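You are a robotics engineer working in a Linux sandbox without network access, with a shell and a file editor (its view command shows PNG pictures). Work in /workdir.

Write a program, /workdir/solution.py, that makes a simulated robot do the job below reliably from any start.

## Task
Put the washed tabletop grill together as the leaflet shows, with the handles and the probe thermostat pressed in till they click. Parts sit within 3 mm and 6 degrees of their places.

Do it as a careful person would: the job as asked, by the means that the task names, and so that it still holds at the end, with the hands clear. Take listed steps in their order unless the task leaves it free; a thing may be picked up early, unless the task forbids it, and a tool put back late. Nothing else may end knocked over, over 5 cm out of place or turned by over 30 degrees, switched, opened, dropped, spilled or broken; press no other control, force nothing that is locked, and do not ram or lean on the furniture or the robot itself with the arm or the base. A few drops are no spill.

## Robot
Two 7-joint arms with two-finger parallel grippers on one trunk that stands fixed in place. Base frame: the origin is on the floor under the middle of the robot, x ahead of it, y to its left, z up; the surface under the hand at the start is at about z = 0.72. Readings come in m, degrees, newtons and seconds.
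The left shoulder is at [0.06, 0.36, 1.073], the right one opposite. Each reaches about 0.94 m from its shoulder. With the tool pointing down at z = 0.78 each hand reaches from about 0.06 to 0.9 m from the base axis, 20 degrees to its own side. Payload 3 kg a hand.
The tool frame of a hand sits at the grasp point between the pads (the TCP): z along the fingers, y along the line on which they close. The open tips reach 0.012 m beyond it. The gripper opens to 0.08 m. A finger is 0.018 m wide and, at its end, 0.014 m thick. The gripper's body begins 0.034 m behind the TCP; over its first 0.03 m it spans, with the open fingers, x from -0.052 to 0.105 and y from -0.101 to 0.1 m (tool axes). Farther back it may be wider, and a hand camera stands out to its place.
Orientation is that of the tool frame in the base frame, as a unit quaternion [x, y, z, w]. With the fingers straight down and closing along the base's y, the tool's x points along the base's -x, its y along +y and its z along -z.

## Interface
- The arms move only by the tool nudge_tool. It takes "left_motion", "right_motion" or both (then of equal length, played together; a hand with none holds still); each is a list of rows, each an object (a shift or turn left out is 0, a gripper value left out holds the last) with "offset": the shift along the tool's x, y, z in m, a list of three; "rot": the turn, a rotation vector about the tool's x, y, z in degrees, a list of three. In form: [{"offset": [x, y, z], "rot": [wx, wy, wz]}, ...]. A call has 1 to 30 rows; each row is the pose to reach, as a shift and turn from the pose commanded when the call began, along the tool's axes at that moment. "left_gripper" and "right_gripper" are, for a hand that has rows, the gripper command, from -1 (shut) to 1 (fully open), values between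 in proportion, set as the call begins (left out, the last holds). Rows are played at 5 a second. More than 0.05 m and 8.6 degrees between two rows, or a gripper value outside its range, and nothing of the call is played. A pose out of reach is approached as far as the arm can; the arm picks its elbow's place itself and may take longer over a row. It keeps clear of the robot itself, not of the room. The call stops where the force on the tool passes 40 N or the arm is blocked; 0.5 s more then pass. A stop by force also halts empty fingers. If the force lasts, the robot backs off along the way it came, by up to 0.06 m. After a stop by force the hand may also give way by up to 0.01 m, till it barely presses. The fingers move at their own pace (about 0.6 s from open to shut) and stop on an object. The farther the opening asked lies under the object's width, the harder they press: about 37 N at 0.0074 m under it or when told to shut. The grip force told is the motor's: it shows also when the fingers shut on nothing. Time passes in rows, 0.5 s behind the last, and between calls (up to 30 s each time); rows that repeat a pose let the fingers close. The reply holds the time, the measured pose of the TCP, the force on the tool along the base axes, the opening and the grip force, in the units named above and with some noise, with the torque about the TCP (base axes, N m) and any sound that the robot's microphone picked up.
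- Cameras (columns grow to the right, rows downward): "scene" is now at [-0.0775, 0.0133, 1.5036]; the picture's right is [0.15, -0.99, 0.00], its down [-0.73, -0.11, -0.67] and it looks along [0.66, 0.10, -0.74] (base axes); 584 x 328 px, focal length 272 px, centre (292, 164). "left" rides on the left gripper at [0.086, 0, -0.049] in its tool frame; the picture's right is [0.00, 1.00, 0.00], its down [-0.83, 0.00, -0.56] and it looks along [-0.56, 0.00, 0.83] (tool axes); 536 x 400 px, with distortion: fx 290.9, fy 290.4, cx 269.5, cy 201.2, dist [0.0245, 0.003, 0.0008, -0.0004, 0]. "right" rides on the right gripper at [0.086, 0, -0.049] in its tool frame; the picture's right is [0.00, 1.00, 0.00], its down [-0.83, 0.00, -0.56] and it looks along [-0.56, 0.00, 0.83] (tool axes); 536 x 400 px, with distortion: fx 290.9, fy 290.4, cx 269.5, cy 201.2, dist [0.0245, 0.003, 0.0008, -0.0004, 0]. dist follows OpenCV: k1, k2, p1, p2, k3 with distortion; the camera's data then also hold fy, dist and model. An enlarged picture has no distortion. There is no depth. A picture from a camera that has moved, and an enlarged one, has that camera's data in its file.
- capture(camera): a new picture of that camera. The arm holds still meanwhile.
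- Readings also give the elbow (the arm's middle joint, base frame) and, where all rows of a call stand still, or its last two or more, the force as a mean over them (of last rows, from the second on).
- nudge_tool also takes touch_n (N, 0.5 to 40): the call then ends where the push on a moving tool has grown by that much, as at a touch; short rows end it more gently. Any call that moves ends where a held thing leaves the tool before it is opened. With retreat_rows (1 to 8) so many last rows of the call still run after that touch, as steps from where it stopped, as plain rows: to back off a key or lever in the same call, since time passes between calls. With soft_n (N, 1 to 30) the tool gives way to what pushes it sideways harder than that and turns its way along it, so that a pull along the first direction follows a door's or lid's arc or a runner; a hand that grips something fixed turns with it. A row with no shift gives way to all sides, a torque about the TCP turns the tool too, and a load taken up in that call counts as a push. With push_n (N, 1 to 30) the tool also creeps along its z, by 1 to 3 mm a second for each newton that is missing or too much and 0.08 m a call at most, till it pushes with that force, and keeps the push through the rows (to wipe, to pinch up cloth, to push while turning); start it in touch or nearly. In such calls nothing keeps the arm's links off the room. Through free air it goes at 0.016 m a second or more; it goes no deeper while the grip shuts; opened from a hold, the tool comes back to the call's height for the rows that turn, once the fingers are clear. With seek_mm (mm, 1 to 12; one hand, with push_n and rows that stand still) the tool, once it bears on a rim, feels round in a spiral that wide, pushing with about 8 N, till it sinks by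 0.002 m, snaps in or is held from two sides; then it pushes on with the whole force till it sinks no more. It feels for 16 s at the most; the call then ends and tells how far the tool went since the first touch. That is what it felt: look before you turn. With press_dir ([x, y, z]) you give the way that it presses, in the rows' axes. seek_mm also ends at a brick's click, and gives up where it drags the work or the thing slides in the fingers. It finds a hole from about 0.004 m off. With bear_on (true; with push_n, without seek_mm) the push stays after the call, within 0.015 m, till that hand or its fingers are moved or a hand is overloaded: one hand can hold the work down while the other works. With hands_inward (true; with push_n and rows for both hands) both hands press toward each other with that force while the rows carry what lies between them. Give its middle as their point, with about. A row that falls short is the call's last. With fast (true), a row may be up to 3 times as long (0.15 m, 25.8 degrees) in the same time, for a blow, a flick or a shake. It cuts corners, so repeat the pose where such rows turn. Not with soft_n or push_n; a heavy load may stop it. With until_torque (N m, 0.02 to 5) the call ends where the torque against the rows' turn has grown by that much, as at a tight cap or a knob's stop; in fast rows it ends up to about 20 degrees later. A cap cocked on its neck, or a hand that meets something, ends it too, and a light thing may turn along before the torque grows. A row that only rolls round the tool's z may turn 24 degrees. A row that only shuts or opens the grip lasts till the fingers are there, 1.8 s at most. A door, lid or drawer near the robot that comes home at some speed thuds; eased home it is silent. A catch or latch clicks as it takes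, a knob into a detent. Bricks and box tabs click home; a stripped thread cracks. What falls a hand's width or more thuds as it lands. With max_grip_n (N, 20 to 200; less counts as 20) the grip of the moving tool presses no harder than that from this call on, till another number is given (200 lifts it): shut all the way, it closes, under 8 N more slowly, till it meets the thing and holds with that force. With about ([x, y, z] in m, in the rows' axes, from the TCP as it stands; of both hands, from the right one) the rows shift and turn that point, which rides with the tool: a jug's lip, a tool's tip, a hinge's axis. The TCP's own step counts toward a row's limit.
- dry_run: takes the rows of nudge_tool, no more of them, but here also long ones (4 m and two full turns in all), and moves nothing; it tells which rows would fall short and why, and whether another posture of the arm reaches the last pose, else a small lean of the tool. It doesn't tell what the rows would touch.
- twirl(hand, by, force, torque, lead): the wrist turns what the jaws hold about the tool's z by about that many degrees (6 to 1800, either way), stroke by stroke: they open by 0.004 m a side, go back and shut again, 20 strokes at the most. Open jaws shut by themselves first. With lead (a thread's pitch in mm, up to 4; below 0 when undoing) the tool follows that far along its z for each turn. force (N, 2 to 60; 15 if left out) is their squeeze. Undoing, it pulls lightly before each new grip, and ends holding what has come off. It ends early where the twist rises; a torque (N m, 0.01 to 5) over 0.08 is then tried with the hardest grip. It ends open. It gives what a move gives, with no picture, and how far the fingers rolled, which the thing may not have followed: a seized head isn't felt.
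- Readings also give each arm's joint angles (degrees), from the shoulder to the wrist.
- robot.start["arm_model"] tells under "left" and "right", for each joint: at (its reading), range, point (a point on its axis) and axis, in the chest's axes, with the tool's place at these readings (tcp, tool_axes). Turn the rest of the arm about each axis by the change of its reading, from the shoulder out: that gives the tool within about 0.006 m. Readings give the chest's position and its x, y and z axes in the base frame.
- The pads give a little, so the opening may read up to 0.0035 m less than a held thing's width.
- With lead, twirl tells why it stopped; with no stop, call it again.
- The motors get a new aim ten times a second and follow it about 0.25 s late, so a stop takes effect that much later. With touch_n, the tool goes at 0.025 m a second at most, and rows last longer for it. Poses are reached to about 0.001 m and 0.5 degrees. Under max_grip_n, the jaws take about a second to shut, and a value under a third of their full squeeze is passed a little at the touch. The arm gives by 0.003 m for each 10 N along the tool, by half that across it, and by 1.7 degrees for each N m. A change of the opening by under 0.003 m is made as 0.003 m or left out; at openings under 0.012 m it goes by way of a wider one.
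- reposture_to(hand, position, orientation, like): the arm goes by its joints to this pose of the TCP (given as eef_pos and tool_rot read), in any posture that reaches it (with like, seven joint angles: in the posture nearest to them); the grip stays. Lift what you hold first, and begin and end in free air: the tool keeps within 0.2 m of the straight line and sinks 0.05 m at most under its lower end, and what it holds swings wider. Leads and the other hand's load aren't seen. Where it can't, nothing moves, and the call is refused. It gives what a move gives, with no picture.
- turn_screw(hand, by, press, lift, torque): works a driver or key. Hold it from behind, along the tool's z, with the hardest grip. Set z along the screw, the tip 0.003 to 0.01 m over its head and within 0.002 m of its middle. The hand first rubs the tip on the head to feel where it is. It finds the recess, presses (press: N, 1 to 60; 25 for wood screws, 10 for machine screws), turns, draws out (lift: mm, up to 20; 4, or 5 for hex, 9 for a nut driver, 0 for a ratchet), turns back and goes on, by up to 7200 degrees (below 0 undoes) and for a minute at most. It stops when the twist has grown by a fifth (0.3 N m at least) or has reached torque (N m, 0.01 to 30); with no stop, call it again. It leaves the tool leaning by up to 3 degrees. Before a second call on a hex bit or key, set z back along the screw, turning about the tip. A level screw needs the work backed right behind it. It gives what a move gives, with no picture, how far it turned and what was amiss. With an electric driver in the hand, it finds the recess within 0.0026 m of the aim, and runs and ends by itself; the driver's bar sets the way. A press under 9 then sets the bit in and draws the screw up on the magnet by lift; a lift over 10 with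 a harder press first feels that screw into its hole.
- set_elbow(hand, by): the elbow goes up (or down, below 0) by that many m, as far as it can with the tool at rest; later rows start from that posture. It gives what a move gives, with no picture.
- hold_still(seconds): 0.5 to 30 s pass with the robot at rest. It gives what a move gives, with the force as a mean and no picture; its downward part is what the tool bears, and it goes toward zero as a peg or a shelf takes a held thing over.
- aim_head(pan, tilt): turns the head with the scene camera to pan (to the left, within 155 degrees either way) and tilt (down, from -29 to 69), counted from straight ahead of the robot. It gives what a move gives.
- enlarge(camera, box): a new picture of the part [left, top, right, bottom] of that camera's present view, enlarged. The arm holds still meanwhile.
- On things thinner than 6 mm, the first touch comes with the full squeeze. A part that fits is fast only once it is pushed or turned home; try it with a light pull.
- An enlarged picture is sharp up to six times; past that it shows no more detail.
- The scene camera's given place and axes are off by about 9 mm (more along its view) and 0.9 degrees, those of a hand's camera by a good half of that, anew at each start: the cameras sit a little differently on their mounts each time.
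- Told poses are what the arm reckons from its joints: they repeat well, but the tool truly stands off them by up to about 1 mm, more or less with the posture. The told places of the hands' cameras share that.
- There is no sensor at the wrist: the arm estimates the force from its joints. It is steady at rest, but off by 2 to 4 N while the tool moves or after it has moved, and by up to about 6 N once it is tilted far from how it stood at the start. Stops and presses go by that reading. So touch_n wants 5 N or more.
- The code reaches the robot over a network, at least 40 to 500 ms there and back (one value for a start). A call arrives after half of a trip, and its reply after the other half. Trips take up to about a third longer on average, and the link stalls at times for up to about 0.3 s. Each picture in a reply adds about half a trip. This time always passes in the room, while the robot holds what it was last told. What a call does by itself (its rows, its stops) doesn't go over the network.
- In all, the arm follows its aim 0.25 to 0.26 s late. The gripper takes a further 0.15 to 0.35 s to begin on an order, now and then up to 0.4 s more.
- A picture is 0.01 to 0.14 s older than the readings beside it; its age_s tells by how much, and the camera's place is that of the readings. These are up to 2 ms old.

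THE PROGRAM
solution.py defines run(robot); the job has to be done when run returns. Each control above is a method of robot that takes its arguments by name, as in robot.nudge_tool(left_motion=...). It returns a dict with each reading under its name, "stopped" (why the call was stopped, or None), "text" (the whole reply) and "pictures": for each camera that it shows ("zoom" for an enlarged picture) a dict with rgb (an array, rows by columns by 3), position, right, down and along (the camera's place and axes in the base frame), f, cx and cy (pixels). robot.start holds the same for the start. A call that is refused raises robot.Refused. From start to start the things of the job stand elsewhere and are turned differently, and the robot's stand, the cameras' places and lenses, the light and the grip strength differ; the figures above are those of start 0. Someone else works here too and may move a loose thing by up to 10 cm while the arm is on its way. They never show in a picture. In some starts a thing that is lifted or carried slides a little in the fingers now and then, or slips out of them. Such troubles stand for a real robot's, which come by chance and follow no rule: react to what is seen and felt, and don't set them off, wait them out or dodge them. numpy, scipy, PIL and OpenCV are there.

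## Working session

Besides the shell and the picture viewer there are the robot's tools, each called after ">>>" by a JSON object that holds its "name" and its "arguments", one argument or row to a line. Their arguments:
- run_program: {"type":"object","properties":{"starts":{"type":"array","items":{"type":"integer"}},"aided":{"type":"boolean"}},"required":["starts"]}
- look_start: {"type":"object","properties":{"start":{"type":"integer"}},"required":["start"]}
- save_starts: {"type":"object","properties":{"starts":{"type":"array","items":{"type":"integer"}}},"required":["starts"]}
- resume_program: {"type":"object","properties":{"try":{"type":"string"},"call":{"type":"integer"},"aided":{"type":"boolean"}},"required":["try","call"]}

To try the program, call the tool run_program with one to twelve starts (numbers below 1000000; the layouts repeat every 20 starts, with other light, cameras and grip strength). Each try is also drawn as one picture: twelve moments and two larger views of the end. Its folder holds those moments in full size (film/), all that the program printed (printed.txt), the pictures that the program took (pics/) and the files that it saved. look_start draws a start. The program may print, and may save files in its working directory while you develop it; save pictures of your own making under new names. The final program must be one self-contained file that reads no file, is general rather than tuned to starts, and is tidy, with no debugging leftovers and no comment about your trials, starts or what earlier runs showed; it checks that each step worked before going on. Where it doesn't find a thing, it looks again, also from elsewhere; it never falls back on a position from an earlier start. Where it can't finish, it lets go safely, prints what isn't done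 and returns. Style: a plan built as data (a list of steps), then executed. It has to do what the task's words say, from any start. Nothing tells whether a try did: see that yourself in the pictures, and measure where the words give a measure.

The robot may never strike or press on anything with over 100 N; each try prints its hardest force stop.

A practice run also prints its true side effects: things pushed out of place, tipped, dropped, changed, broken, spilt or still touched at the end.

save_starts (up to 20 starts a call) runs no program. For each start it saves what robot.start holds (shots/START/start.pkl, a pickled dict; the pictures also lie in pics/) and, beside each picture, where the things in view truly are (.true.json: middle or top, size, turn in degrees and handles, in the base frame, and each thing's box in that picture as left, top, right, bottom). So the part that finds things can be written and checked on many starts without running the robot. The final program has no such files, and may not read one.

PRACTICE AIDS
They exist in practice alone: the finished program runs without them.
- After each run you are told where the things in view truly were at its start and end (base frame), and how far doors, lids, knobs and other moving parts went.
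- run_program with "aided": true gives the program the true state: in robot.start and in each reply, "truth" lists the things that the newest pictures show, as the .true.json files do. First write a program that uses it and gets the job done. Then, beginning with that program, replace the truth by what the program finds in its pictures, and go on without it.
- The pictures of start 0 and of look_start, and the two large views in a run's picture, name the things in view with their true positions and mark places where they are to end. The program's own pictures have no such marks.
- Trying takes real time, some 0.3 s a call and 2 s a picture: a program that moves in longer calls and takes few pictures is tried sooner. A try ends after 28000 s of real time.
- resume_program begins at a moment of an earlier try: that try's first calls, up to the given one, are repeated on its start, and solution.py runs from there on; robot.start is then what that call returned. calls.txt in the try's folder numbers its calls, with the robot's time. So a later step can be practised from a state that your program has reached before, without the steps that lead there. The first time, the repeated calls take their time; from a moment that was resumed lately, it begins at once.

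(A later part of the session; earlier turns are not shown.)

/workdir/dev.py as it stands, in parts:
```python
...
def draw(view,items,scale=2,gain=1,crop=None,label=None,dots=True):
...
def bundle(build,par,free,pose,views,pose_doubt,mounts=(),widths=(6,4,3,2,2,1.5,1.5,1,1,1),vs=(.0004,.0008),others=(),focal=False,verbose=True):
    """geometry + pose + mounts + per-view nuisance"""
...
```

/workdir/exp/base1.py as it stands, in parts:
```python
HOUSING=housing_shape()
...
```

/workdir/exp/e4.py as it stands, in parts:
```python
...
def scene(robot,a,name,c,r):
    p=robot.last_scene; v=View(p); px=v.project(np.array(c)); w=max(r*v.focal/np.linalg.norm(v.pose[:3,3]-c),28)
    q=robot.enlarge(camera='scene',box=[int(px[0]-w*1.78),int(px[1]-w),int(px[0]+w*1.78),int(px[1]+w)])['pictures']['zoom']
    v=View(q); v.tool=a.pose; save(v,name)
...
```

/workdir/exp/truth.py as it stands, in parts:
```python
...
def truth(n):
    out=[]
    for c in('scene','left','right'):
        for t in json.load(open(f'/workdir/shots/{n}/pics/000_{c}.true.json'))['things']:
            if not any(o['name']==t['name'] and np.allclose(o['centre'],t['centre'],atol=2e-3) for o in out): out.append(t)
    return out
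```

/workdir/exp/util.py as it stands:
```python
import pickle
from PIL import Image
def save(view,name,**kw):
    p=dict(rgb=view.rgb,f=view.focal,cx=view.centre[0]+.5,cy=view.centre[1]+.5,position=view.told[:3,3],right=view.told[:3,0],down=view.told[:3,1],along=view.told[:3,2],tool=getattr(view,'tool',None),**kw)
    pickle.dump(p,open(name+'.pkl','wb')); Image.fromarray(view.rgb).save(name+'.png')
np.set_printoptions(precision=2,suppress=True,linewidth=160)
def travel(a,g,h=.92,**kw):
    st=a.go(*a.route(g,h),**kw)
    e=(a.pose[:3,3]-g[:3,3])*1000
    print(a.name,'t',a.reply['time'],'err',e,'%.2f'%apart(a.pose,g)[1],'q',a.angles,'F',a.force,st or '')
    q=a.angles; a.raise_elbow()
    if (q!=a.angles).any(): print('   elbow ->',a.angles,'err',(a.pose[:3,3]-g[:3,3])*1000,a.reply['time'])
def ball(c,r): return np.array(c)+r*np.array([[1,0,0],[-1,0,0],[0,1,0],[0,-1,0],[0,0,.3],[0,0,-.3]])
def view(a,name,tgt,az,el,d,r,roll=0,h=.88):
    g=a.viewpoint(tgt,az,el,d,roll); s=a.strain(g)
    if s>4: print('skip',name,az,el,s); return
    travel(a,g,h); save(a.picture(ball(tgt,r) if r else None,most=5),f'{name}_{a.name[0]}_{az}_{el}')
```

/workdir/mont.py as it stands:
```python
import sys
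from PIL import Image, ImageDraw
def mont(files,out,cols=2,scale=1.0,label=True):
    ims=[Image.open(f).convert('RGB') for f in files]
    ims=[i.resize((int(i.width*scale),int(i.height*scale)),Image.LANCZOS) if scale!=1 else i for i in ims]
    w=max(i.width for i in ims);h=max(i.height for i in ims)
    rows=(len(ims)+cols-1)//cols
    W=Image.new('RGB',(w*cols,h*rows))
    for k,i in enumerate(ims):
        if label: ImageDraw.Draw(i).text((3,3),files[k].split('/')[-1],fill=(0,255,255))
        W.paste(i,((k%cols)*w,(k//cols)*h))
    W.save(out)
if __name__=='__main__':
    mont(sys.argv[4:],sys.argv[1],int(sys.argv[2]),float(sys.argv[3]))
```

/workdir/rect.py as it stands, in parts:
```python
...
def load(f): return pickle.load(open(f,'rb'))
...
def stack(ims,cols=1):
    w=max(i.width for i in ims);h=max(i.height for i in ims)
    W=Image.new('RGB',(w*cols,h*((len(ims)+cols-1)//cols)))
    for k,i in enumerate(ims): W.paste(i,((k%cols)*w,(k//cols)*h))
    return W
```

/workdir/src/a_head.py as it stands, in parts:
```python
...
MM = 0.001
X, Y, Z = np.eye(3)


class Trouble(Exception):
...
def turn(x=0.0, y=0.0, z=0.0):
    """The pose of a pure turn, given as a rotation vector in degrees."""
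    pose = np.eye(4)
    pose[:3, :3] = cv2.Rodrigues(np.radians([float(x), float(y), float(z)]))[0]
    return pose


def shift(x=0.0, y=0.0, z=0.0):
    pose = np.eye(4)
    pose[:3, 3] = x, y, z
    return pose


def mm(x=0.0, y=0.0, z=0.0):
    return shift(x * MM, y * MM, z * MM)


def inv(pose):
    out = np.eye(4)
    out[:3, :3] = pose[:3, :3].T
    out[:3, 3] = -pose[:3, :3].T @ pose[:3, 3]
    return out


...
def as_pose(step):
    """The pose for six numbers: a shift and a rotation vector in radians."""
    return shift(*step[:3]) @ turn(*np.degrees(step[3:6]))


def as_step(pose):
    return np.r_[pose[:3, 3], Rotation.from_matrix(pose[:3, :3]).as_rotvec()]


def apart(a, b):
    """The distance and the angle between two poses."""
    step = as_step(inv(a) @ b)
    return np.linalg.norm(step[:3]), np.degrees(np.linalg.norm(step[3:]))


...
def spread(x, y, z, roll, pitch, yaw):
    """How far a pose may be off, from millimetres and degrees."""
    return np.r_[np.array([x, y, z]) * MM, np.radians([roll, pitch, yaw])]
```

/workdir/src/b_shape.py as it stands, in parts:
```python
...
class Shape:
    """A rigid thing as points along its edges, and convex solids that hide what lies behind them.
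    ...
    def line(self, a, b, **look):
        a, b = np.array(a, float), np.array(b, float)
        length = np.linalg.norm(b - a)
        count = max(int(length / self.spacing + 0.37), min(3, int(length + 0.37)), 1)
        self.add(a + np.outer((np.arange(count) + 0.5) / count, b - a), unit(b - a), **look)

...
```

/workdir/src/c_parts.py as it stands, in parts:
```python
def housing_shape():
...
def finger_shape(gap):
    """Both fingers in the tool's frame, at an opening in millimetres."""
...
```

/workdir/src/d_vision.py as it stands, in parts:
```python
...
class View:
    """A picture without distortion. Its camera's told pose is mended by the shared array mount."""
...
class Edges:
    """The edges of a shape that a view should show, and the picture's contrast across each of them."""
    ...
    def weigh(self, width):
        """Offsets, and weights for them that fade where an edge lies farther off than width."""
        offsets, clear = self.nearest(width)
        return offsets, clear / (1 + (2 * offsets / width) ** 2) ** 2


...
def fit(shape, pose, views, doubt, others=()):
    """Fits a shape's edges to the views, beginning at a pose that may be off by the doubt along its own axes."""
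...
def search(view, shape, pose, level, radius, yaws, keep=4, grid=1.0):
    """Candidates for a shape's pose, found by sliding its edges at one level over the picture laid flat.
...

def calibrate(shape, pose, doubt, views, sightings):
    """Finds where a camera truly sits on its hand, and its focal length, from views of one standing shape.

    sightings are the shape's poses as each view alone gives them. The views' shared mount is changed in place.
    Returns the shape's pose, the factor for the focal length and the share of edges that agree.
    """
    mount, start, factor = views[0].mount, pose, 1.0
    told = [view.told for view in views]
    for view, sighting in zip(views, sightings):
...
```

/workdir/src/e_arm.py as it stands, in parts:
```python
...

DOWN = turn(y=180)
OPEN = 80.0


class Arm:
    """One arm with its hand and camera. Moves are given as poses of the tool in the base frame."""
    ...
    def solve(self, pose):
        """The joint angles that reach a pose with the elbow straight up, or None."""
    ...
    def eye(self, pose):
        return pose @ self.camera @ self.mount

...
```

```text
right t 14.6 err [-0.34 -0.79  0.25] 0.34 q [ 45.1  37.4   7.   78.8  -0.2  63.5 100.9] F [-1.2  1.7  1.2] 
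right t 19.5 err [ 0.82  0.9  -0.24] 0.22 q [ 24.7  24.   22.6 103.3 -11.3  55.1  -7.9] F [-2.2  0.8 -0.2] 
right t 23.3 err [-0.61 -0.3  -0.94] 0.38 q [ 16.3  36.9  29.1  85.5 -19.   62.8 -70.6] F [-1.1 -0.1  1. ] 
right t 27.0 err [-0.16  0.12  0.75] 0.43 q [  22.    47.    33.9   70.2  -34.4   65.2 -120.3] F [-0.2  1.9  0. ] 
   elbow -> [  41.1   42.     4.3   71.7  -10.8   60.2 -131. ] err [ 0.14 -0.08  1.05] 28.7
H [568.99 164.23 735.44] [-0.04 -0.12 -0.15] mount [ 3.49 14.36 -3.01] [0.16 0.54 0.07] 0.9960708163869921 0.0
right t 36.5 err [-0.27  0.04  0.51] 0.21 q [ 48.5  11.3 -17.9 115.2  11.1  66.9  25.2] F [-0.4  1.2  1.3] 
right t 39.5 err [-0.01 -0.36  0.73] 0.26 q [ 33.4  -2.9 -28.4 132.1  -0.8  64.3   5.8] F [-0.2  0.4  0. ] 
right t 43.8 err [ 0.01 -0.11  0.01] 0.39 q [ 48.   13.  -19.9 114.4  -9.2  60.2 -56.5] F [-1.2 -0.1  0.8] 
right t 49.8 err [-0.06  0.39 -0.57] 0.42 q [ 37.7  -1.4 -30.2 132.8  16.2  52.9  67.8] F [-1.4 -0.6  1.2] 
right t 53.6 err [ 0.2 -0.4  0.1] 0.11 q [ 28.4 -36.3 -41.8 153.2 -27.5  58.6   7.8] F [-0.8 -0.1 -0.6] 
   elbow -> [  2.1 -28.6 -16.2 154.3  -9.5  53.7  -6.5] err [ 0.4  0.1 -0.2] 55.3
left t 58.3 err [-0.71 -0.84  0.15] 0.29 q [ 18.1  12.1   1.4 111.1   6.1  75.1  16.7] F [-1.8 -0.3  1.2] 
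left t 61.9 err [0.35 0.09 0.62] 0.30 q [ 24.6   3.    2.1 129.9   5.3  48.   73.3] F [0.4 1.4 2.1] 
left t 66.8 err [0.47 0.05 0.23] 0.22 q [ 18.4  -3.8  -3.5 139.4  -0.5  44.6 -44.7] F [-2.9  0.   0.2] 
left t 70.6 err [ 0.07  0.18 -0.47] 0.22 q [  15.2    9.5   -2.8  122.4    0.2   47.8 -107.8] F [-0.8 -1.5  1.4] 
left t 74.4 err [-0.46  0.15 -0.29] 0.14 q [  15.    10.2    5.   122.3   -6.5   39.1 -155.4] F [-1.2 -0.5  1.4] 
H [569.13 164.26 735.65] [-0.   -0.1   0.57] mount [-4.42 10.64 -3.85] [ 0.44 -0.01 -0.71] 0.9962381469641797 0.0
left t 82.2 err [ 0.48 -0.35  0.34] 0.47 q [ -5.    0.6 -16.  125.4  -5.7  67.2 -19.2] F [-2.  -0.5 -1. ] 
left t 86.2 err [-0.22  0.57  0.54] 0.32 q [ -7.5   4.  -15.7 124.7 -16.1  48.8 -93.5] F [-1.3 -2.3  2.1] 
left t 90.4 err [ 0.01  0.14 -0.81] 0.09 q [ 23.   29.1  -6.7 102.2   4.9  52.6  13.1] F [-0.7 -1.2  2.5] 
left t 94.0 err [ 0.85 -0.06 -0.21] 0.20 q [ 14.5  30.5  -0.8  99.7  -2.7  52.6 -34.9] F [-0.1 -2.9  0.2]

start 28: the program ran to its end; ended at 72 s after 37 calls; force stops 0; side effects: none; picture: runs/009_start28/film.png
truly, at the start (base frame, m): grill housing middle [0.565, 0.265, 0.751], turned -90.0 degrees; cooking plate middle [0.488, 0.607, 0.739], turned -86.0 degrees; heat reflector middle [0.701, 0.611, 0.735], turned 93.0 degrees; insulator middle [0.504, 0.089, 0.728], turned 178.0 degrees; insulator middle [0.535, 0.012, 0.739], turned 86.0 degrees; insulator middle [0.55, -0.036, 0.739], turned -90.0 degrees; insulator middle [0.55, -0.079, 0.739], turned -90.0 degrees; heating element middle [0.694, -0.046, 0.737], turned 103.0 degrees; grease chute middle [0.55, -0.128, 0.739], turned -90.0 degrees; grease cup middle [0.455, -0.075, 0.739], turned -90.0 degrees; bun warmer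 middle [0.565, -0.182, 0.736], turned 0.0 degrees; long splash guard middle [0.755, 0.305, 0.759], turned -84.0 degrees; sloped splash guard middle [0.73, 0.302, 0.759], turned -84.0 degrees; sloped splash guard middle [0.705, 0.3, 0.759], turned -84.0 degrees; carrying handle middle [0.605, 0.018, 0.751], turned 0.0 degrees; carrying handle middle [0.605, -0.092, 0.751], turned 0.0 degrees
truly, at the end (base frame, m): grill housing middle [0.565, 0.265, 0.751], turned -90.0 degrees; cooking plate middle [0.488, 0.607, 0.739], turned -86.0 degrees; heat reflector middle [0.701, 0.611, 0.735], turned 93.0 degrees; insulator middle [0.504, 0.089, 0.728], turned 178.0 degrees; insulator middle [0.535, 0.012, 0.739], turned 86.0 degrees; insulator middle [0.55, -0.036, 0.739], turned -90.0 degrees; insulator middle [0.55, -0.079, 0.739], turned -90.0 degrees; heating element middle [0.694, -0.046, 0.737], turned 103.0 degrees; grease chute middle [0.55, -0.128, 0.739], turned -90.0 degrees; grease cup middle [0.455, -0.075, 0.739], turned -90.0 degrees; bun warmer middle [0.565, -0.182, 0.736], turned 0.0 degrees; long splash guard middle [0.755, 0.305, 0.759], turned -84.0 degrees; sloped splash guard middle [0.73, 0.302, 0.759], turned -84.0 degrees; sloped splash guard middle [0.705, 0.3, 0.759], turned -84.0 degrees; carrying handle middle [0.605, 0.018, 0.751], turned 0.0 degrees; carrying handle middle [0.605, -0.092, 0.751], turned 0.0 degrees
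right t 2.9 err [-0.1  0.2 -0.6] 0.00 q [ -0.1 -28.5 -13.9 154.4  -8.2  53.6  -7.5] F [-0.3  0.2 -0.8] 
left t 5.0 err [-0.4 -0.3  0.1] 0.00 q [ -8.7 -26.5  -9.7 153.2  -5.4  53.1 -14.2] F [ 0.2 -1.2 -0.7] 
scene [np.float64(0.9), np.float64(0.9), np.float64(0.33), np.float64(0.34), np.float64(0.3), np.float64(0.29)]
skip 0
skip 50
right t 10.3 err [-0.18  0.13  0.66] 0.22 q [ 36.8  35.4  16.   81.7 -10.4  64.7  -5.5] F [-0.4 -0.4 -1.4] 
right t 13.8 err [ 0.61 -0.16  0.58] 0.20 q [ 33.2  54.7  22.7  52.4 -19.1  75.7 -68.7] F [ 0.  -1.5 -1. ] 
skip -180
H [551.78 273.45 725.86] [0.04 0.02 1.05] mount [19.76 -0.95  3.13] [ 0.32  0.88 -1.27] 0.9955329527421447 0.5615720524017467
right t 18.9 err [-0.33  0.19 -0.38] 0.31 q [ 29.8  19.1   9.8 104.    5.9  68.   38. ] F [ 1.1  0.1 -1.1] 
right t 21.6 err [-0.39 -0.75  0.91] 0.39 q [ 15.2   0.5  -0.3 128.3   3.5  65.   14.7] F [ 0.1  0.3 -0.4] 
right t 25.8 err [-0.38  0.71  0.42] 0.24 q [ 29.4  24.5  10.5  96.  -16.3  69.5 -42.4] F [-0.8 -0.6 -1.2] 
right t 31.5 err [-0.16  0.36 -0.19] 0.30 q [ 21.4  -1.3  -2.9 133.3  18.6  49.9  77.8] F [ 1.4 -0.6 -1.1] 
right t 35.1 err [-0.5 -0.2  1. ] 0.34 q [  9.6 -30.1 -23.5 154.  -14.4  54.9  -2.7] F [ 0.4 -0.9 -1.7] 
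   elbow -> [ -1.9 -28.3 -12.1 154.3  -7.4  53.8  -8.3] err [-0.4  0.   0.9] 36.3
left t 38.7 err [ 0.14  0.   -0.15] 0.04 q [  4.8   5.9   4.5 121.1   2.9  72.    8.1] F [ 0.5 -0.6 -0.7] 
left t 42.0 err [ 0.55 -0.27  0.22] 0.13 q [  8.8  -2.6   7.6 136.9   5.9  47.3  62.3] F [ 0.6 -0.5 -0.2] 
left t 46.7 err [-0.65  0.45 -0.35] 0.25 q [  6.3  -5.7  -3.7 141.9  -0.3  44.1 -57.1] F [ 0.4 -1.8  0.1] 
left t 50.1 err [-0.37 -0.08  0.25] 0.67 q [   5.9    7.2   -3.2  125.6   -0.6   47.1 -116.8] F [ 0.4 -1.1 -0.5] 
left t 53.6 err [ 0.26 -0.    0.48] 0.52 q [   6.3    5.4    3.7  129.    -2.8   36.8 -167.7] F [-0.5 -0.6 -1. ] 
H [564.72 266.28 720.73] [ 0.13 -0.03 -0.13] mount [  1.94   3.96 -10.05] [-0.08 -0.55  0.42] 0.9954924699447886 0.9276054097056484
left t 60.9 err [ 0.71  0.45 -0.16] 0.18 q [-10.9  10.4 -19.7 116.5  -4.4  65.9 -27.8] F [ 0.8 -1.8 -0.3] 
left t 64.7 err [-0.52 -0.91 -0.16] 0.23 q [ -17.2   11.7  -14.8  118.2  -14.6   45.9 -101.2] F [ 1.  -1.1 -1. ] 
left t 68.7 err [-0.39 -0.08  2.27] 0.45 q [ 13.3  27.9  -5.1 106.6   4.5  49.8   6.5] F [-0.1 -0.2  1.1] 
left t 72.0 err [ 0.35 -0.37 -0.33] 0.24 q [  6.1  29.4   0.  104.6  -4.3  49.3 -40.4] F [ 0.9 -0.1 -0.4]

start 29: the program ran to its end; ended at 72 s after 40 calls; force stops 0; side effects: none; picture: runs/009_start29/film.png
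truly, at the start (base frame, m): grill housing middle [0.565, 0.215, 0.751], turned -90.0 degrees; cooking plate middle [0.481, 0.562, 0.739], turned -98.0 degrees; heat reflector middle [0.659, 0.538, 0.735], turned -98.0 degrees; insulator middle [0.55, 0.0, 0.739], turned -90.0 degrees; insulator middle [0.55, -0.043, 0.739], turned -90.0 degrees; insulator middle [0.531, -0.092, 0.739], turned 52.0 degrees; insulator middle [0.55, -0.129, 0.739], turned -90.0 degrees; heating element middle [0.686, -0.086, 0.737], turned -90.0 degrees; grease chute middle [0.55, -0.178, 0.739], turned -90.0 degrees; grease cup middle [0.454, -0.125, 0.739], turned -90.0 degrees; bun warmer middle [0.565, -0.232, 0.736], turned 0.0 degrees; long splash guard middle [0.758, 0.18, 0.759], turned -97.0 degrees; sloped splash guard middle [0.733, 0.183, 0.759], turned -97.0 degrees; sloped splash guard middle [0.708, 0.186, 0.759], turned -97.0 degrees; carrying handle middle [0.605, -0.032, 0.751], turned 0.0 degrees; carrying handle middle [0.605, -0.142, 0.751], turned 0.0 degrees
truly, at the end (base frame, m): grill housing middle [0.565, 0.215, 0.751], turned -90.0 degrees; cooking plate middle [0.481, 0.562, 0.739], turned -98.0 degrees; heat reflector middle [0.659, 0.538, 0.735], turned -98.0 degrees; insulator middle [0.55, 0.0, 0.739], turned -90.0 degrees; insulator middle [0.55, -0.043, 0.739], turned -90.0 degrees; insulator middle [0.531, -0.092, 0.739], turned 52.0 degrees; insulator middle [0.55, -0.129, 0.739], turned -90.0 degrees; heating element middle [0.686, -0.086, 0.737], turned -90.0 degrees; grease chute middle [0.55, -0.178, 0.739], turned -90.0 degrees; grease cup middle [0.454, -0.125, 0.739], turned -90.0 degrees; bun warmer middle [0.565, -0.232, 0.736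], turned 0.0 degrees; long splash guard middle [0.758, 0.18, 0.759], turned -97.0 degrees; sloped splash guard middle [0.733, 0.183, 0.759], turned -97.0 degrees; sloped splash guard middle [0.708, 0.186, 0.759], turned -97.0 degrees; carrying handle middle [0.605, -0.032, 0.751], turned 0.0 degrees; carrying handle middle [0.605, -0.142, 0.751], turned 0.0 degrees
right t 2.4 err [-0.7  0.  -0.4] 0.11 q [  0.3 -28.6 -14.4 154.5  -8.4  53.6  -7.4] F [ 1.3  0.1 -0.6] 
left t 4.8 err [-0.5  0.1  0.2] 0.26 q [ -3.  -27.  -15.4 153.1  -8.7  53.4 -11.8] F [-0.2  0.7 -0.6] 
scene [np.float64(0.78), np.float64(0.71), np.float64(0.41), np.float64(0.44), np.float64(0.31), np.float64(0.28)]
skip 0
skip 50
right t 9.4 err [ 0.38 -0.1  -1.42] 0.23 q [35.6 34.3 14.6 85.8 -9.4 61.5 -7.8] F [0.3 0.8 2.4] 
right t 12.6 err [ 0.14 -0.34  0.54] 0.31 q [ 27.9  44.8  22.8  69.8 -17.1  68.6 -68.9] F [-0.1  0.8  1. ] 
right t 15.7 err [0.15 0.07 0.13] 0.41 q [  33.3   54.2   27.8   54.7  -30.7   71.  -121.6] F [0.7 1.6 0.3] 
H [564.7  214.81 718.38] [-0.16  0.09 -0.04] mount [-1.77 -1.96 -5.31] [ 0.28 -0.2  -0.29] 0.9954595328351065 0.9315831344470963
right t 22.6 err [-0.38 -0.34 -0.05] 0.27 q [ 27.6  18.1   8.3 107.4   6.1  65.9  32.8] F [ 0.6  2.3 -0.3] 
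right t 25.1 err [ 0.51 -0.34 -1.26] 0.37 q [ 12.8   1.6  -2.1 129.5   3.6  62.1   8.8] F [-2.5  2.3 -0.9] 
right t 28.7 err [-0.66  0.83 -0.85] 0.24 q [ 26.5  18.2   9.3 107.6 -15.3  63.9 -46.4] F [-0.6  1.9 -1. ] 
right t 34.2 err [ 0.65 -0.63  0.84] 0.28 q [ 17.2   1.6  -5.6 131.4  18.2  49.9  69.5] F [1.4 1.3 0.3] 
right t 37.2 err [0.1 0.3 0.4] 0.20 q [  8.1 -29.7 -22.  154.1 -13.3  54.5  -3.4] F [-1.6  2.1  2.8] 
   elbow -> [ -6.5 -27.9  -7.4 154.4  -4.4  53.5 -10.3] err [0.1 0.6 0.4] 38.4
left t 40.9 err [ 1.43 -0.06 -0.06] 0.48 q [ 13.8  10.2   1.1 116.3   4.7  71.6  12.9] F [ 1.  -1.  -0.5] 
left t 43.9 err [0.15 0.45 1.18] 0.36 q [ 19.2  -0.5   3.  134.1   5.5  48.2  68.7] F [ 0.7 -0.3 -0.7] 
left t 48.2 err [ 0.46 -0.01 -0.2 ] 0.15 q [ 15.2  -5.4  -5.8 141.5  -0.8  44.  -50. ] F [0.6 0.5 0.1] 
left t 51.4 err [ 0.13  0.29 -0.2 ] 0.23 q [  13.4    7.4   -5.9  125.4    0.8   47.2 -112.9] F [-0.1  0.6 -1.5] 
left t 54.5 err [-0.37 -0.32  0.75] 0.49 q [  13.6    6.9    1.3  126.9   -3.5   37.2 -162.8] F [-0.4  0.7 -0.5] 
H [563.45 214.55 720.4 ] [-0.05  0.11 -0.04] mount [ 0.49  4.43 -1.52] [-0.04 -0.31 -0.03] 0.9950057189207758 0.8915094339622641
left t 61.5 err [-0.1   0.06  0.06] 0.37 q [ -6.    4.8 -19.9 122.4  -5.   65.5 -23.5] F [ 1.  -0.5 -1.1] 
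left t 64.9 err [-0.08  0.27  0.26] 0.39 q [-10.4   7.4 -17.4 122.7 -15.7  46.6 -97.3] F [ 1.3 -0.3  0.1] 
left t 68.5 err [2.17 0.16 0.51] 0.41 q [ 20.1  28.5  -7.6 104.8   5.7  51.2   9.9] F [ 0.8 -0.6  0.2] 
left t 71.6 err [0.   0.43 0.21] 0.31 q [ 12.1  28.9  -2.1 104.3  -2.5  49.6 -37.7] F [ 0.6 -1.2 -0.4]
```

```bash
cd /workdir
sed -i 's/    print(a.name,/    log(a.name,/; s/: print(.   elbow/: log(" elbow/; s/ elbow ->'"'"'/ elbow ->"/' exp/util.py; sed -i '1i def log(*a): print(*a,file=open("log.txt","a"))' exp/util.py; sed -i 's/print(/log(/g' exp/base1.py; grep -n "elbow ->" exp/util.py
python3 - <<'E'
from PIL import Image
import numpy as np
o=Image.new('RGB',(1280,420))
for i,n in enumerate((21,24,25,29)):
    m=Image.open(f'/workdir/runs/009_start{n}/a{1+i%2}_r.png').crop((90,291,170,396)).resize((320,420),3); m=Image.fromarray((255*(np.array(m)/255.)**.6).astype('u1')); o.paste(m,(i*320,0))
o.save('/workdir/tmp/m.png')
E
```

```text
13:    if (q!=a.angles).any(): log(" elbow ->",a.angles,'err',(a.pose[:3,3]-g[:3,3])*1000,a.reply['time'])
```

View /workdir/tmp/m.png

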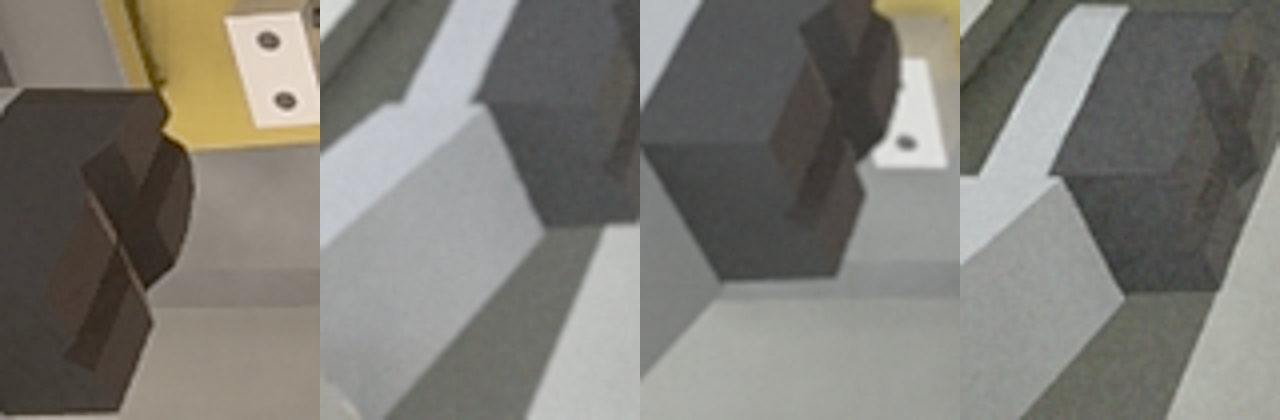

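```bash
cd /workdir; cat > exp/m_f.py <<'E'
from exp.cal import *
from types import SimpleNamespace as NS
def tips(**k):
    p=NS(**k); s=Shape(1)
    for sd in(1,-1):
        y0,y1=(40+p.y0)*sd,(40+p.y1)*sd; y2=(40+p.y2)*sd; y3=(40+p.y3)*sd
        s.line((p.a,y0,p.z1),(p.a,y1,p.z1),bright=Z)
        s.line((p.a,y1,p.z1-1),(p.a,y2,p.z0),bright=sd*Y)
        s.line((p.a-1,y2,p.z0),(p.b,y3,p.z0),bright=sd*Y)
        s.line((p.b,y0+sd*1.5,p.z0),(p.b,y3-sd,p.z0),bright=-X)
    return s
if __name__=='__main__':
  par=dict(a=8.7,b=-8.7,y0=2,y1=10.5,y2=10.5,y3=10.5,z0=-8,z1=9); views=[]; F=[]
  for n in(20,21,22,23,24,25,26,28,29):
    for h,names in(('l',('a3','b3')),('r',('a1','b1') if n in(21,23,24,25,26) else ())):
        for nm in names:
            v=V(f'009_start{n}',nm+'_'+h); v.told=inv(v.p['tool'])@v.told; v.name=f'{n}{nm}'; views.append(v)
            f=fit(tips(**par),np.eye(4),[v],spread(1.5,1.5,1.5,.01,.01,.01)); F.append(f.pose[:3,3]*1000)
  print(np.mean(F,0),np.std(F,0))
  par,pose=bundle(tips,par,['a','b','y1','y2','y3','z0','z1'],np.eye(4),views,spread(.001,.001,.001,.001,.001,.001),vs=(.001,.0002),widths=(5,4,3,3,2,2,1.5,1.5,1,1,1),verbose=2)
  stack([draw(v,[(tips(**par),pose)],scale=2,gain=1.6,label=v.name,crop=(60,270,476,396)) for v in views[0:14:4]],1).save('tmp/m.png')
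E
./py exp/m_f.py | cut -c1-400 | awk 'NR<=4 || NR%2==0'
```

```text
[-2.49  0.18  4.54] [1.1  0.79 1.14]
pose [-0.  0.  0.] [-0.  0.  0.]
a=6.57(1.4), b=-7.67(1.6), y1=10.16(0.9), y2=10.23(0.9), y3=8.84(0.9), z0=-8.17(0.8), z1=10.95(1.1)
views 86/0.45/0.17 86/0.42/0.18 86/0.52/0.19 86/0.50/0.15 67/0.58/0.15 66/0.58/0.16 86/0.51/0.16 86/0.45/0.17 86/0.44/0.18 86/0.45/0.16 86/0.53/0.13 86/0.45/0.14 86/0.53/0.16 86/0.52/0.14 86/0.51/0.15 86/0.45/0.17 86/0.55/0.12 86/0.49/0.16 86/0.52/0.15 86/0.47/0.17 86/0.48/0.18 86/0.40/0.16 86/0.28/0.19 86/0.27/0.19 86/0.47/0.16 86/0.52/0.14 86/0.56/0.09 86/0.48/0.12
  nuis [ 0.37  0.49 -0.82] [ 0. -0. -0.]
  nuis [ 0.44  0.38 -0.18] [ 0.  0. -0.]
  nuis [-0.26  1.03  1.66] [-0.  0. -0.]
  nuis [-0.42 -0.58  1.1 ] [ 0.  0. -0.]
  nuis [-0.26  0.11 -0.1 ] [-0. -0.  0.]
  nuis [ 0.22 -0.68 -0.26] [ 0.  0. -0.]
  nuis [ 0.52 -0.13 -0.81] [ 0. -0. -0.]
  nuis [-0.07  0.23 -0.43] [-0. -0.  0.]
  nuis [-0.74 -0.57 -0.29] [ 0. -0. -0.]
  nuis [ 0.73 -0.69 -0.22] [-0. -0.  0.]
  nuis [ 0.73  0.14 -0.28] [-0.  0.  0.]
  nuis [-0.53  0.39 -0.63] [-0. -0. -0.]
  nuis [-0.15 -0.9   1.15] [0. 0. 0.]
  nuis [-0.24 -0.3   0.02] [ 0. -0. -0.]
```

View /workdir/tmp/m.png

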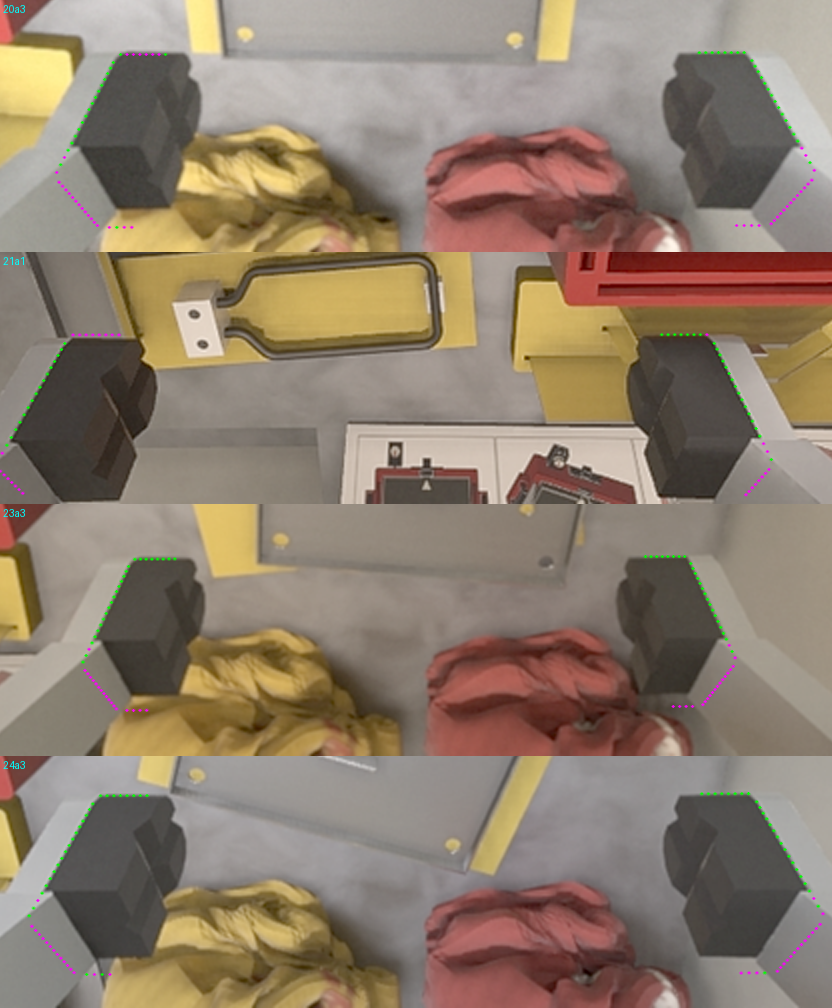

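```bash
cd /workdir; sed -i 's/par=dict(a=8.7,b=-8.7,y0=2,y1=10.5,y2=10.5,y3=10.5,z0=-8,z1=9)/par=dict(a=8,b=-8,y0=2.5,y1=9.8,y2=9.8,y3=9.8,z0=-3.5,z1=12)/; s/verbose=2/verbose=1/; s/views\[0:14:4\]/views[0:14:7]/' exp/m_f.py; ./py exp/m_f.py | cut -c1-300
```

```text
[-1.07 -0.01 -0.43] [0.57 0.7  1.29]
pose [-0.  0. -0.] [-0. -0.  0.]
a=8.37(1.3), b=-10.79(1.7), y1=8.99(0.9), y2=9.00(0.9), y3=8.89(0.9), z0=-4.44(0.8), z1=9.55(1.1)
views 82/0.72/0.28 82/0.66/0.20 82/0.91/0.18 82/0.93/0.17 72/0.54/0.22 72/0.67/0.13 82/0.70/0.31 82/0.57/0.35 82/0.87/0.17 82/0.85/0.18 82/0.34/0.11 82/0.29/0.12 82/0.90/0.18 82/0.85/0.20 82/0.82/0.15 82/0.87/0.13 82/0.94/0.19 82/0.84/0.21 82/0.90/0.20 82/0.85/0.17 82/0.90/0.19 82/0.85/0.16 82/0.65/
```

View /workdir/tmp/m.png

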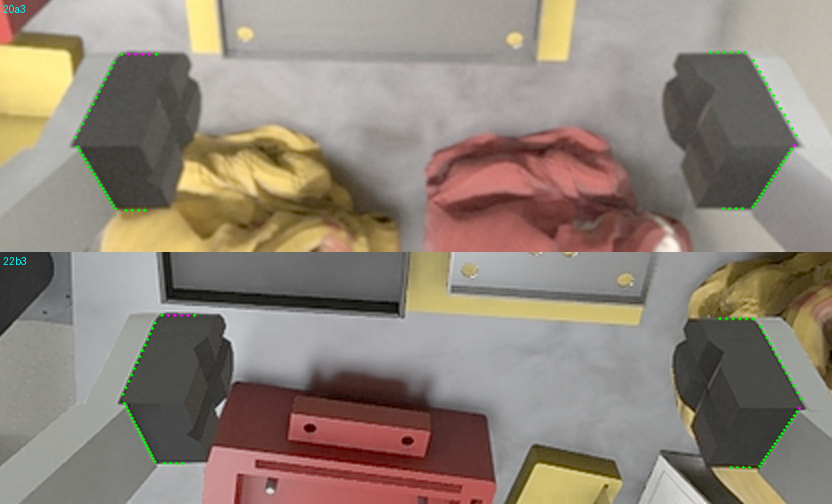

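```bash
cd /workdir; python3 - <<'E'
s=open('exp/m_f.py').read()
s=s.replace("s.line((p.a,y0,p.z1),(p.a,y1,p.z1),bright=Z)","s.line((p.a,y0,p.z1+sd*p.dz),(p.a,y1-sd*.7,p.z1+sd*p.dz),bright=Z)")
s=s.replace("p=NS(**k); s=Shape(1)","p=NS(**k); s=Shape(1); p.b=-p.a; p.y2=p.y3=p.y1")
s=s.replace("s.line((p.b,y0+sd*1.5,p.z0),(p.b,y3-sd,p.z0),bright=-X)","s.line((p.b+sd*p.db,y0+sd*.5,p.z0),(p.b+sd*p.db,y3-sd,p.z0),bright=-X)")
s=s.replace("par=dict(a=8,b=-8,y0=2.5,y1=9.8,y2=9.8,y3=9.8,z0=-3.5,z1=12)","par=dict(a=9.4,y0=2.5,y1=8.4,z0=-5,z1=8.9,dz=0,db=0)").replace("['a','b','y1','y2','y3','z0','z1']","['a','y1','z0','z1','dz','db']").replace("verbose=1","verbose=2")
open('exp/m_f.py','w').write(s)
E
./py exp/m_f.py | cut -c1-450 | sed 's/\] \[.*//; s/nuis//' | tr '\n' ' '
```

```text
[-0.21 -0.02 -0.13 pose [ 0.  0. -0. a=9.46, y1=8.28, z0=-5.27(0.2), z1=8.52(0.2), dz=-0.07, db=-0.03 views 80/0.72/0.28 80/0.71/0.20 80/0.96/0.19 80/0.97/0.17 70/0.67/0.13 70/0.67/0.12 80/0.65/0.32 80/0.61/0.30 80/0.94/0.15 80/0.88/0.17 80/0.96/0.13 80/0.93/0.14 80/0.95/0.18 80/0.96/0.20 80/0.80/0.14 80/0.88/0.13 80/0.95/0.19 80/0.88/0.20 80/0.91/0.19 80/0.84/0.17 80/0.91/0.18 80/0.89/0.17 80/0.64/0.14 80/0.45/0.20 80/0.86/0.21 80/0.76/0.21 80/0.93/0.14 80/0.86/0.12    [ 0.26  0.41 -1.01    [ 0.02  0.34 -0.97    [ 0.55  0.28 -0.36    [ 0.55  0.3  -0.33    [-0.4   0.93  1.91    [-0.39  0.91  1.92    [-0.75 -0.47  1.33    [-0.59 -0.5   1.35    [-0.7   0.02 -0.19    [-0.66  0.03 -0.17    [ 0.21 -0.61  1.83    [ 0.25 -0.65  1.81    [ 0.61 -0.16 -0.92    [ 0.58 -0.17 -0.89    [-0.2   0.52 -0.77    [-0.2   0.49 -0.78    [-0.55 -0.52 -0.51    [-0.59 -0.51 -0.45    [ 0.95 -0.51 -0.25    [ 0.95 -0.54 -0.25    [ 0.78  0.25 -1.05    [ 0.72  0.23 -1.02    [ 0.32  1.   -1.43    [-0.93 -0.02 -0.6     [-0.25 -1.05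  0.92    [-0.25 -1.06  0.93    [-0.22 -0.27 -0.01    [-0.24 -0.3  -0.01 
```

```bash
cd /workdir; cat >> src/c_parts.py <<'E'
def pad_shape():
    """The outline of the black pads of the open hand, as its own camera sees them."""
    s = Shape(1)
    for side in (1, -1):
        near, far = (OPEN / 2 + 2.5) * side, (OPEN / 2 + 8.28) * side
        s.line((9.46, near, 8.52), (9.46, far - 0.7 * side, 8.52), bright=Z)
        s.line((9.46, far, 7.5), (9.46, far, -5.27), bright=side * Y)
        s.line((8.5, far, -5.27), (-9.46, far, -5.27), bright=side * Y)
        s.line((-9.46, near, -5.27), (-9.46, far - side, -5.27), bright=-X)
    return s


E
python3 - <<'E'
import re
s=open('src/d_vision.py').read()
i=s.index('def calibrate(')
s=s[:i]+'''def sight_pads(view):
    """Shifts a hand camera's mount so that the pads appear where they are; returns the share of edges that agree."""
    starts = [view.tool @ mm(*offset) for offset in itertools.product((-7, 0, 7), repeat=3)]
    best = max((fit(PADS, start, [view], spread(3, 3, 3, 0.1, 0.1, 0.2)) for start in starts), key=lambda f: f.score)
    view.mount[:] = inv(view.told) @ view.tool @ inv(best.pose) @ view.pose
    return best.score


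def calibrate(pad_view, shape, pose, doubt, views, sightings):
    """Finds how a camera truly sits on its hand, from a view of the pads and views of one standing shape.

    sightings are the shape's poses as each view alone gives them. The views' shared mount is changed in place.
    Returns the shape's pose, a factor for the focal length and the least share of edges that agree in a view.
    """
    mount, start, factor = pad_view.mount, pose, 1.0
    told = [view.told for view in (pad_view, *views)]
    for view, sighting in zip(views, sightings):
        view.told = pose @ inv(sighting) @ view.told
    views = [pad_view, *views]
    allowed = np.r_[doubt, spread(6, 6, 8, 1, 1, 1), 0.005, spread(0.1, 0.1, 0.1, 0.15, 0.15, 0.15),
                    np.tile(spread(0.6, 0.6, 0.6, 0.08, 0.08, 0.08), len(sightings))]
    for width in (3.0, 3.0, 2.0, 2.0, 1.5, 1.2, 1.0, 1.0):
        state = np.concatenate([as_step(inv(start) @ pose), as_step(mount), [factor - 1]]
                               + [as_step(inv(first) @ view.told) for first, view in zip(told, views)])
        matrix, vector, agree = np.diag(allowed ** -2), -state / allowed ** 2, []
        for i, view in enumerate(views):
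            edges = Edges(view, shape, pose, 2 * width + 0.5) if i else Edges(view, PADS, view.tool, 2 * width + 0.5)
            offsets, weights = edges.weigh(width)
            slopes = np.zeros((edges.count, len(allowed)))
            slopes[:, 0:6] = edges.by_pose * (i > 0)
            slopes[:, 6:12] = slopes[:, 13 + 6 * i:19 + 6 * i] = edges.by_camera
            slopes[:, 12] = np.sum((edges.pixels - view.centre) * edges.normals, 1)
            matrix += 4 * slopes.T @ (slopes * weights[:, None])
            vector += 4 * slopes.T @ (weights * offsets)
            agree.append(np.mean(weights > 0.2))
        step = np.linalg.solve(matrix, vector)
        pose, mount[:], factor = pose @ as_pose(step[0:6]), mount @ as_pose(step[6:12]), factor * (1 + step[12])
        for i, view in enumerate(views):
            view.told = view.told @ as_pose(step[13 + 6 * i:19 + 6 * i])
            view.focal *= 1 + step[12]
    strays = max(apart(first, view.told)[0] for first, view in zip(told, views))
    return pose, factor, min(agree) if strays < 3 * MM else 0.0


'''
open('src/d_vision.py','w').write(s)
s=open('src/e_arm.py').read().replace("DOWN = turn(y=180)\nOPEN = 80.0\n\n\n","")
open('src/e_arm.py','w').write(s)
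s=open('src/a_head.py').read().replace("X, Y, Z = np.eye(3)\n","X, Y, Z = np.eye(3)\nOPEN = 80.0\n")+'''DOWN = turn(y=180)


'''
open('src/a_head.py','w').write(s)
open('src/c_parts.py','a').write('HOUSING, PADS = housing_shape(), pad_shape()\n\n\n')
E
cat > exp/cal2.py <<'E'
from exp.cal import *
from exp.truth import truth
def VV(run,name,M):
    p=load(f'runs/{run}/{name}.pkl'); v=View(p,M); v.tool=p['tool']; v.name=name; v.blockers=[(finger_shape(80),v.tool)]; return v
if __name__=='__main__':
  for n in range(20,30):
    run=f'009_start{n}'; T=[t for t in truth(n%20) if t['name']=='grill housing'][0]['centre']; H=shift(T[0]+.01,T[1]-.01,.72); doubt=spread(20,20,3,.1,.1,5)
    for h in 'lr':
        t=time.time(); M=np.eye(4); pv=VV(run,'a3_l' if h=='l' else 'a1_r',M); pv.blockers=[]; sp=sight_pads(pv); M0=M.copy()
        views=[VV(run,f.split('/')[-1][:-4],M) for f in sorted(glob.glob(f'runs/{run}/hous_{h}_*.pkl'))][:4]; S=[];sc=[]
        for v in views:
            fs=[fit(HOUSING,p,[v],spread(3,3,3,.6,.6,.6)) for p in search(v,HOUSING,H,(60,63),.04,np.arange(-3,3.1,1),keep=3,grid=1.5)]
            f=max(fs,key=lambda f:f.score); S.append(f.pose); sc.append(f.score)
        told=[v.told for v in views]
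        H,k,ok=calibrate(pv,HOUSING,H,doubt,views,S); doubt=spread(1,1,1,.1,.1,.15)
        print(n,h,'%.2f'%sp,np.array(sc),'H',(H[:3,3]-[T[0],T[1],.72])*1000,np.degrees(as_step(H)[3:]),'%.4f %.2f'%(k,ok),'str %.1f'%max(np.linalg.norm(v.told[:3,3]-t[:3,3])*1000 for v,t in zip(views,told)),'%.0fs'%(time.time()-t))
        pickle.dump((M,k),open(f'runs/{run}/cal_{h}.p','wb'))
        if h=='l': pickle.dump(H,open(f'runs/{run}/H.p','wb'))
E
./py exp/cal2.py
```

```text
20 l 0.98 [0.93 0.94 0.94 0.92] H [ 0.03 -0.52 -0.18] [ 0.05  0.   -0.2 ] 0.9967 0.80 str 0.4 2s
20 r 0.93 [0.93] H [-0.1  -0.01 -0.27] [ 0.04  0.   -0.18] 0.9962 0.80 str 0.2 1s
21 l 0.99 [0.95 0.97 0.96 0.94] H [0.49 0.19 0.17] [ 0.01 -0.03 -0.05] 0.9964 0.88 str 0.5 2s
21 r 0.86 [0.97 0.97 0.97 0.97] H [-0.14 -0.44 -0.11] [ 0.   -0.05 -0.09] 0.9951 0.84 str 0.5 2s
22 l 0.82 [0.95 0.97 0.96 0.95] H [-0.46 -0.23  0.23] [ 0.03 -0.05  0.02] 0.9946 0.85 str 0.5 2s
22 r 0.98 [0.95] H [ 0.11 -0.3  -0.01] [ 0.04 -0.02  0.04] 0.9954 0.93 str 0.2 1s
23 l 0.98 [0.94 0.95 0.94 0.93] H [-0.13  0.15 -0.29] [ 0.09 -0.14 -0.04] 0.9946 0.85 str 0.6 2s
23 r 0.98 [0.96 0.94 0.95 0.93] H [ 0.67  0.44 -0.43] [ 0.01 -0.11  0.05] 0.9965 0.85 str 0.7 2s
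24 l 0.99 [0.95 0.96 0.96 0.92] H [-0.13  0.02 -0.25] [ 0.02  0.05 -0.  ] 0.9967 0.83 str 0.6 2s
24 r 0.95 [0.95 0.94 0.94 0.9 ] H [-0.64 -0.4  -0.14] [-0.02  0.03 -0.  ] 0.9955 0.73 str 0.4 2s
25 l 0.99 [0.94 0.96 0.94 0.93] H [-0.2   0.46 -0.17] [ 0.01 -0.06  0.13] 0.9958 0.80 str 0.6 2s
25 r 0.98 [0.93 0.94 0.95 0.92] H [0.65 0.46 0.42] [ 0.02 -0.07  0.2 ] 0.9953 0.87 str 0.7 2s
26 l 0.98 [0.94 0.93 0.94 0.87] H [ 0.56 -0.56 -0.47] [-0.03 -0.04  0.11] 0.9989 0.68 str 0.4 2s
26 r 0.94 [0.94 0.94 0.93 0.92] H [-0.01 -0.88 -0.34] [-0.05 -0.05  0.08] 0.9954 0.88 str 0.5 2s
27 l 0.77 [0.95 0.96 0.95 0.94] H [ 0.14 -0.78  0.01] [-0.02 -0.02 -0.02] 0.9960 0.84 str 0.5 2s
27 r 0.90 [0.94 0.95 0.95 0.92] H [-0.16 -0.81  0.47] [-0.04 -0.01  0.  ] 0.9945 0.83 str 0.3 2s
28 l 0.99 [0.96 0.97 0.96 0.96] H [-0.49  1.15 -0.25] [ 0.13 -0.02  0.15] 0.9952 0.95 str 0.6 2s
28 r 0.86 [0.95 0.94] H [-0.09  0.73 -0.11] [0.11 0.03 0.12] 0.9950 0.78 str 0.4 1s
29 l 0.98 [0.96 0.97 0.96 0.95] H [-1.49 -0.49  0.41] [-0.04  0.09 -0.01] 0.9947 0.89 str 0.4 2s
29 r 0.98 [0.95 0.96 0.95] H [-0.49 -0.17  0.46] [-0.13  0.11  0.  ] 0.9955 0.93 str 0.5 1s
```

```bash
cd /workdir
python3 mont.py tmp/m.png 3 0.8 runs/009_start22/{a1_r,a2_r,a3_l}.png runs/009_start27/{a1_r,b1_r,a4_l}.png
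```

```text
(no output)
```

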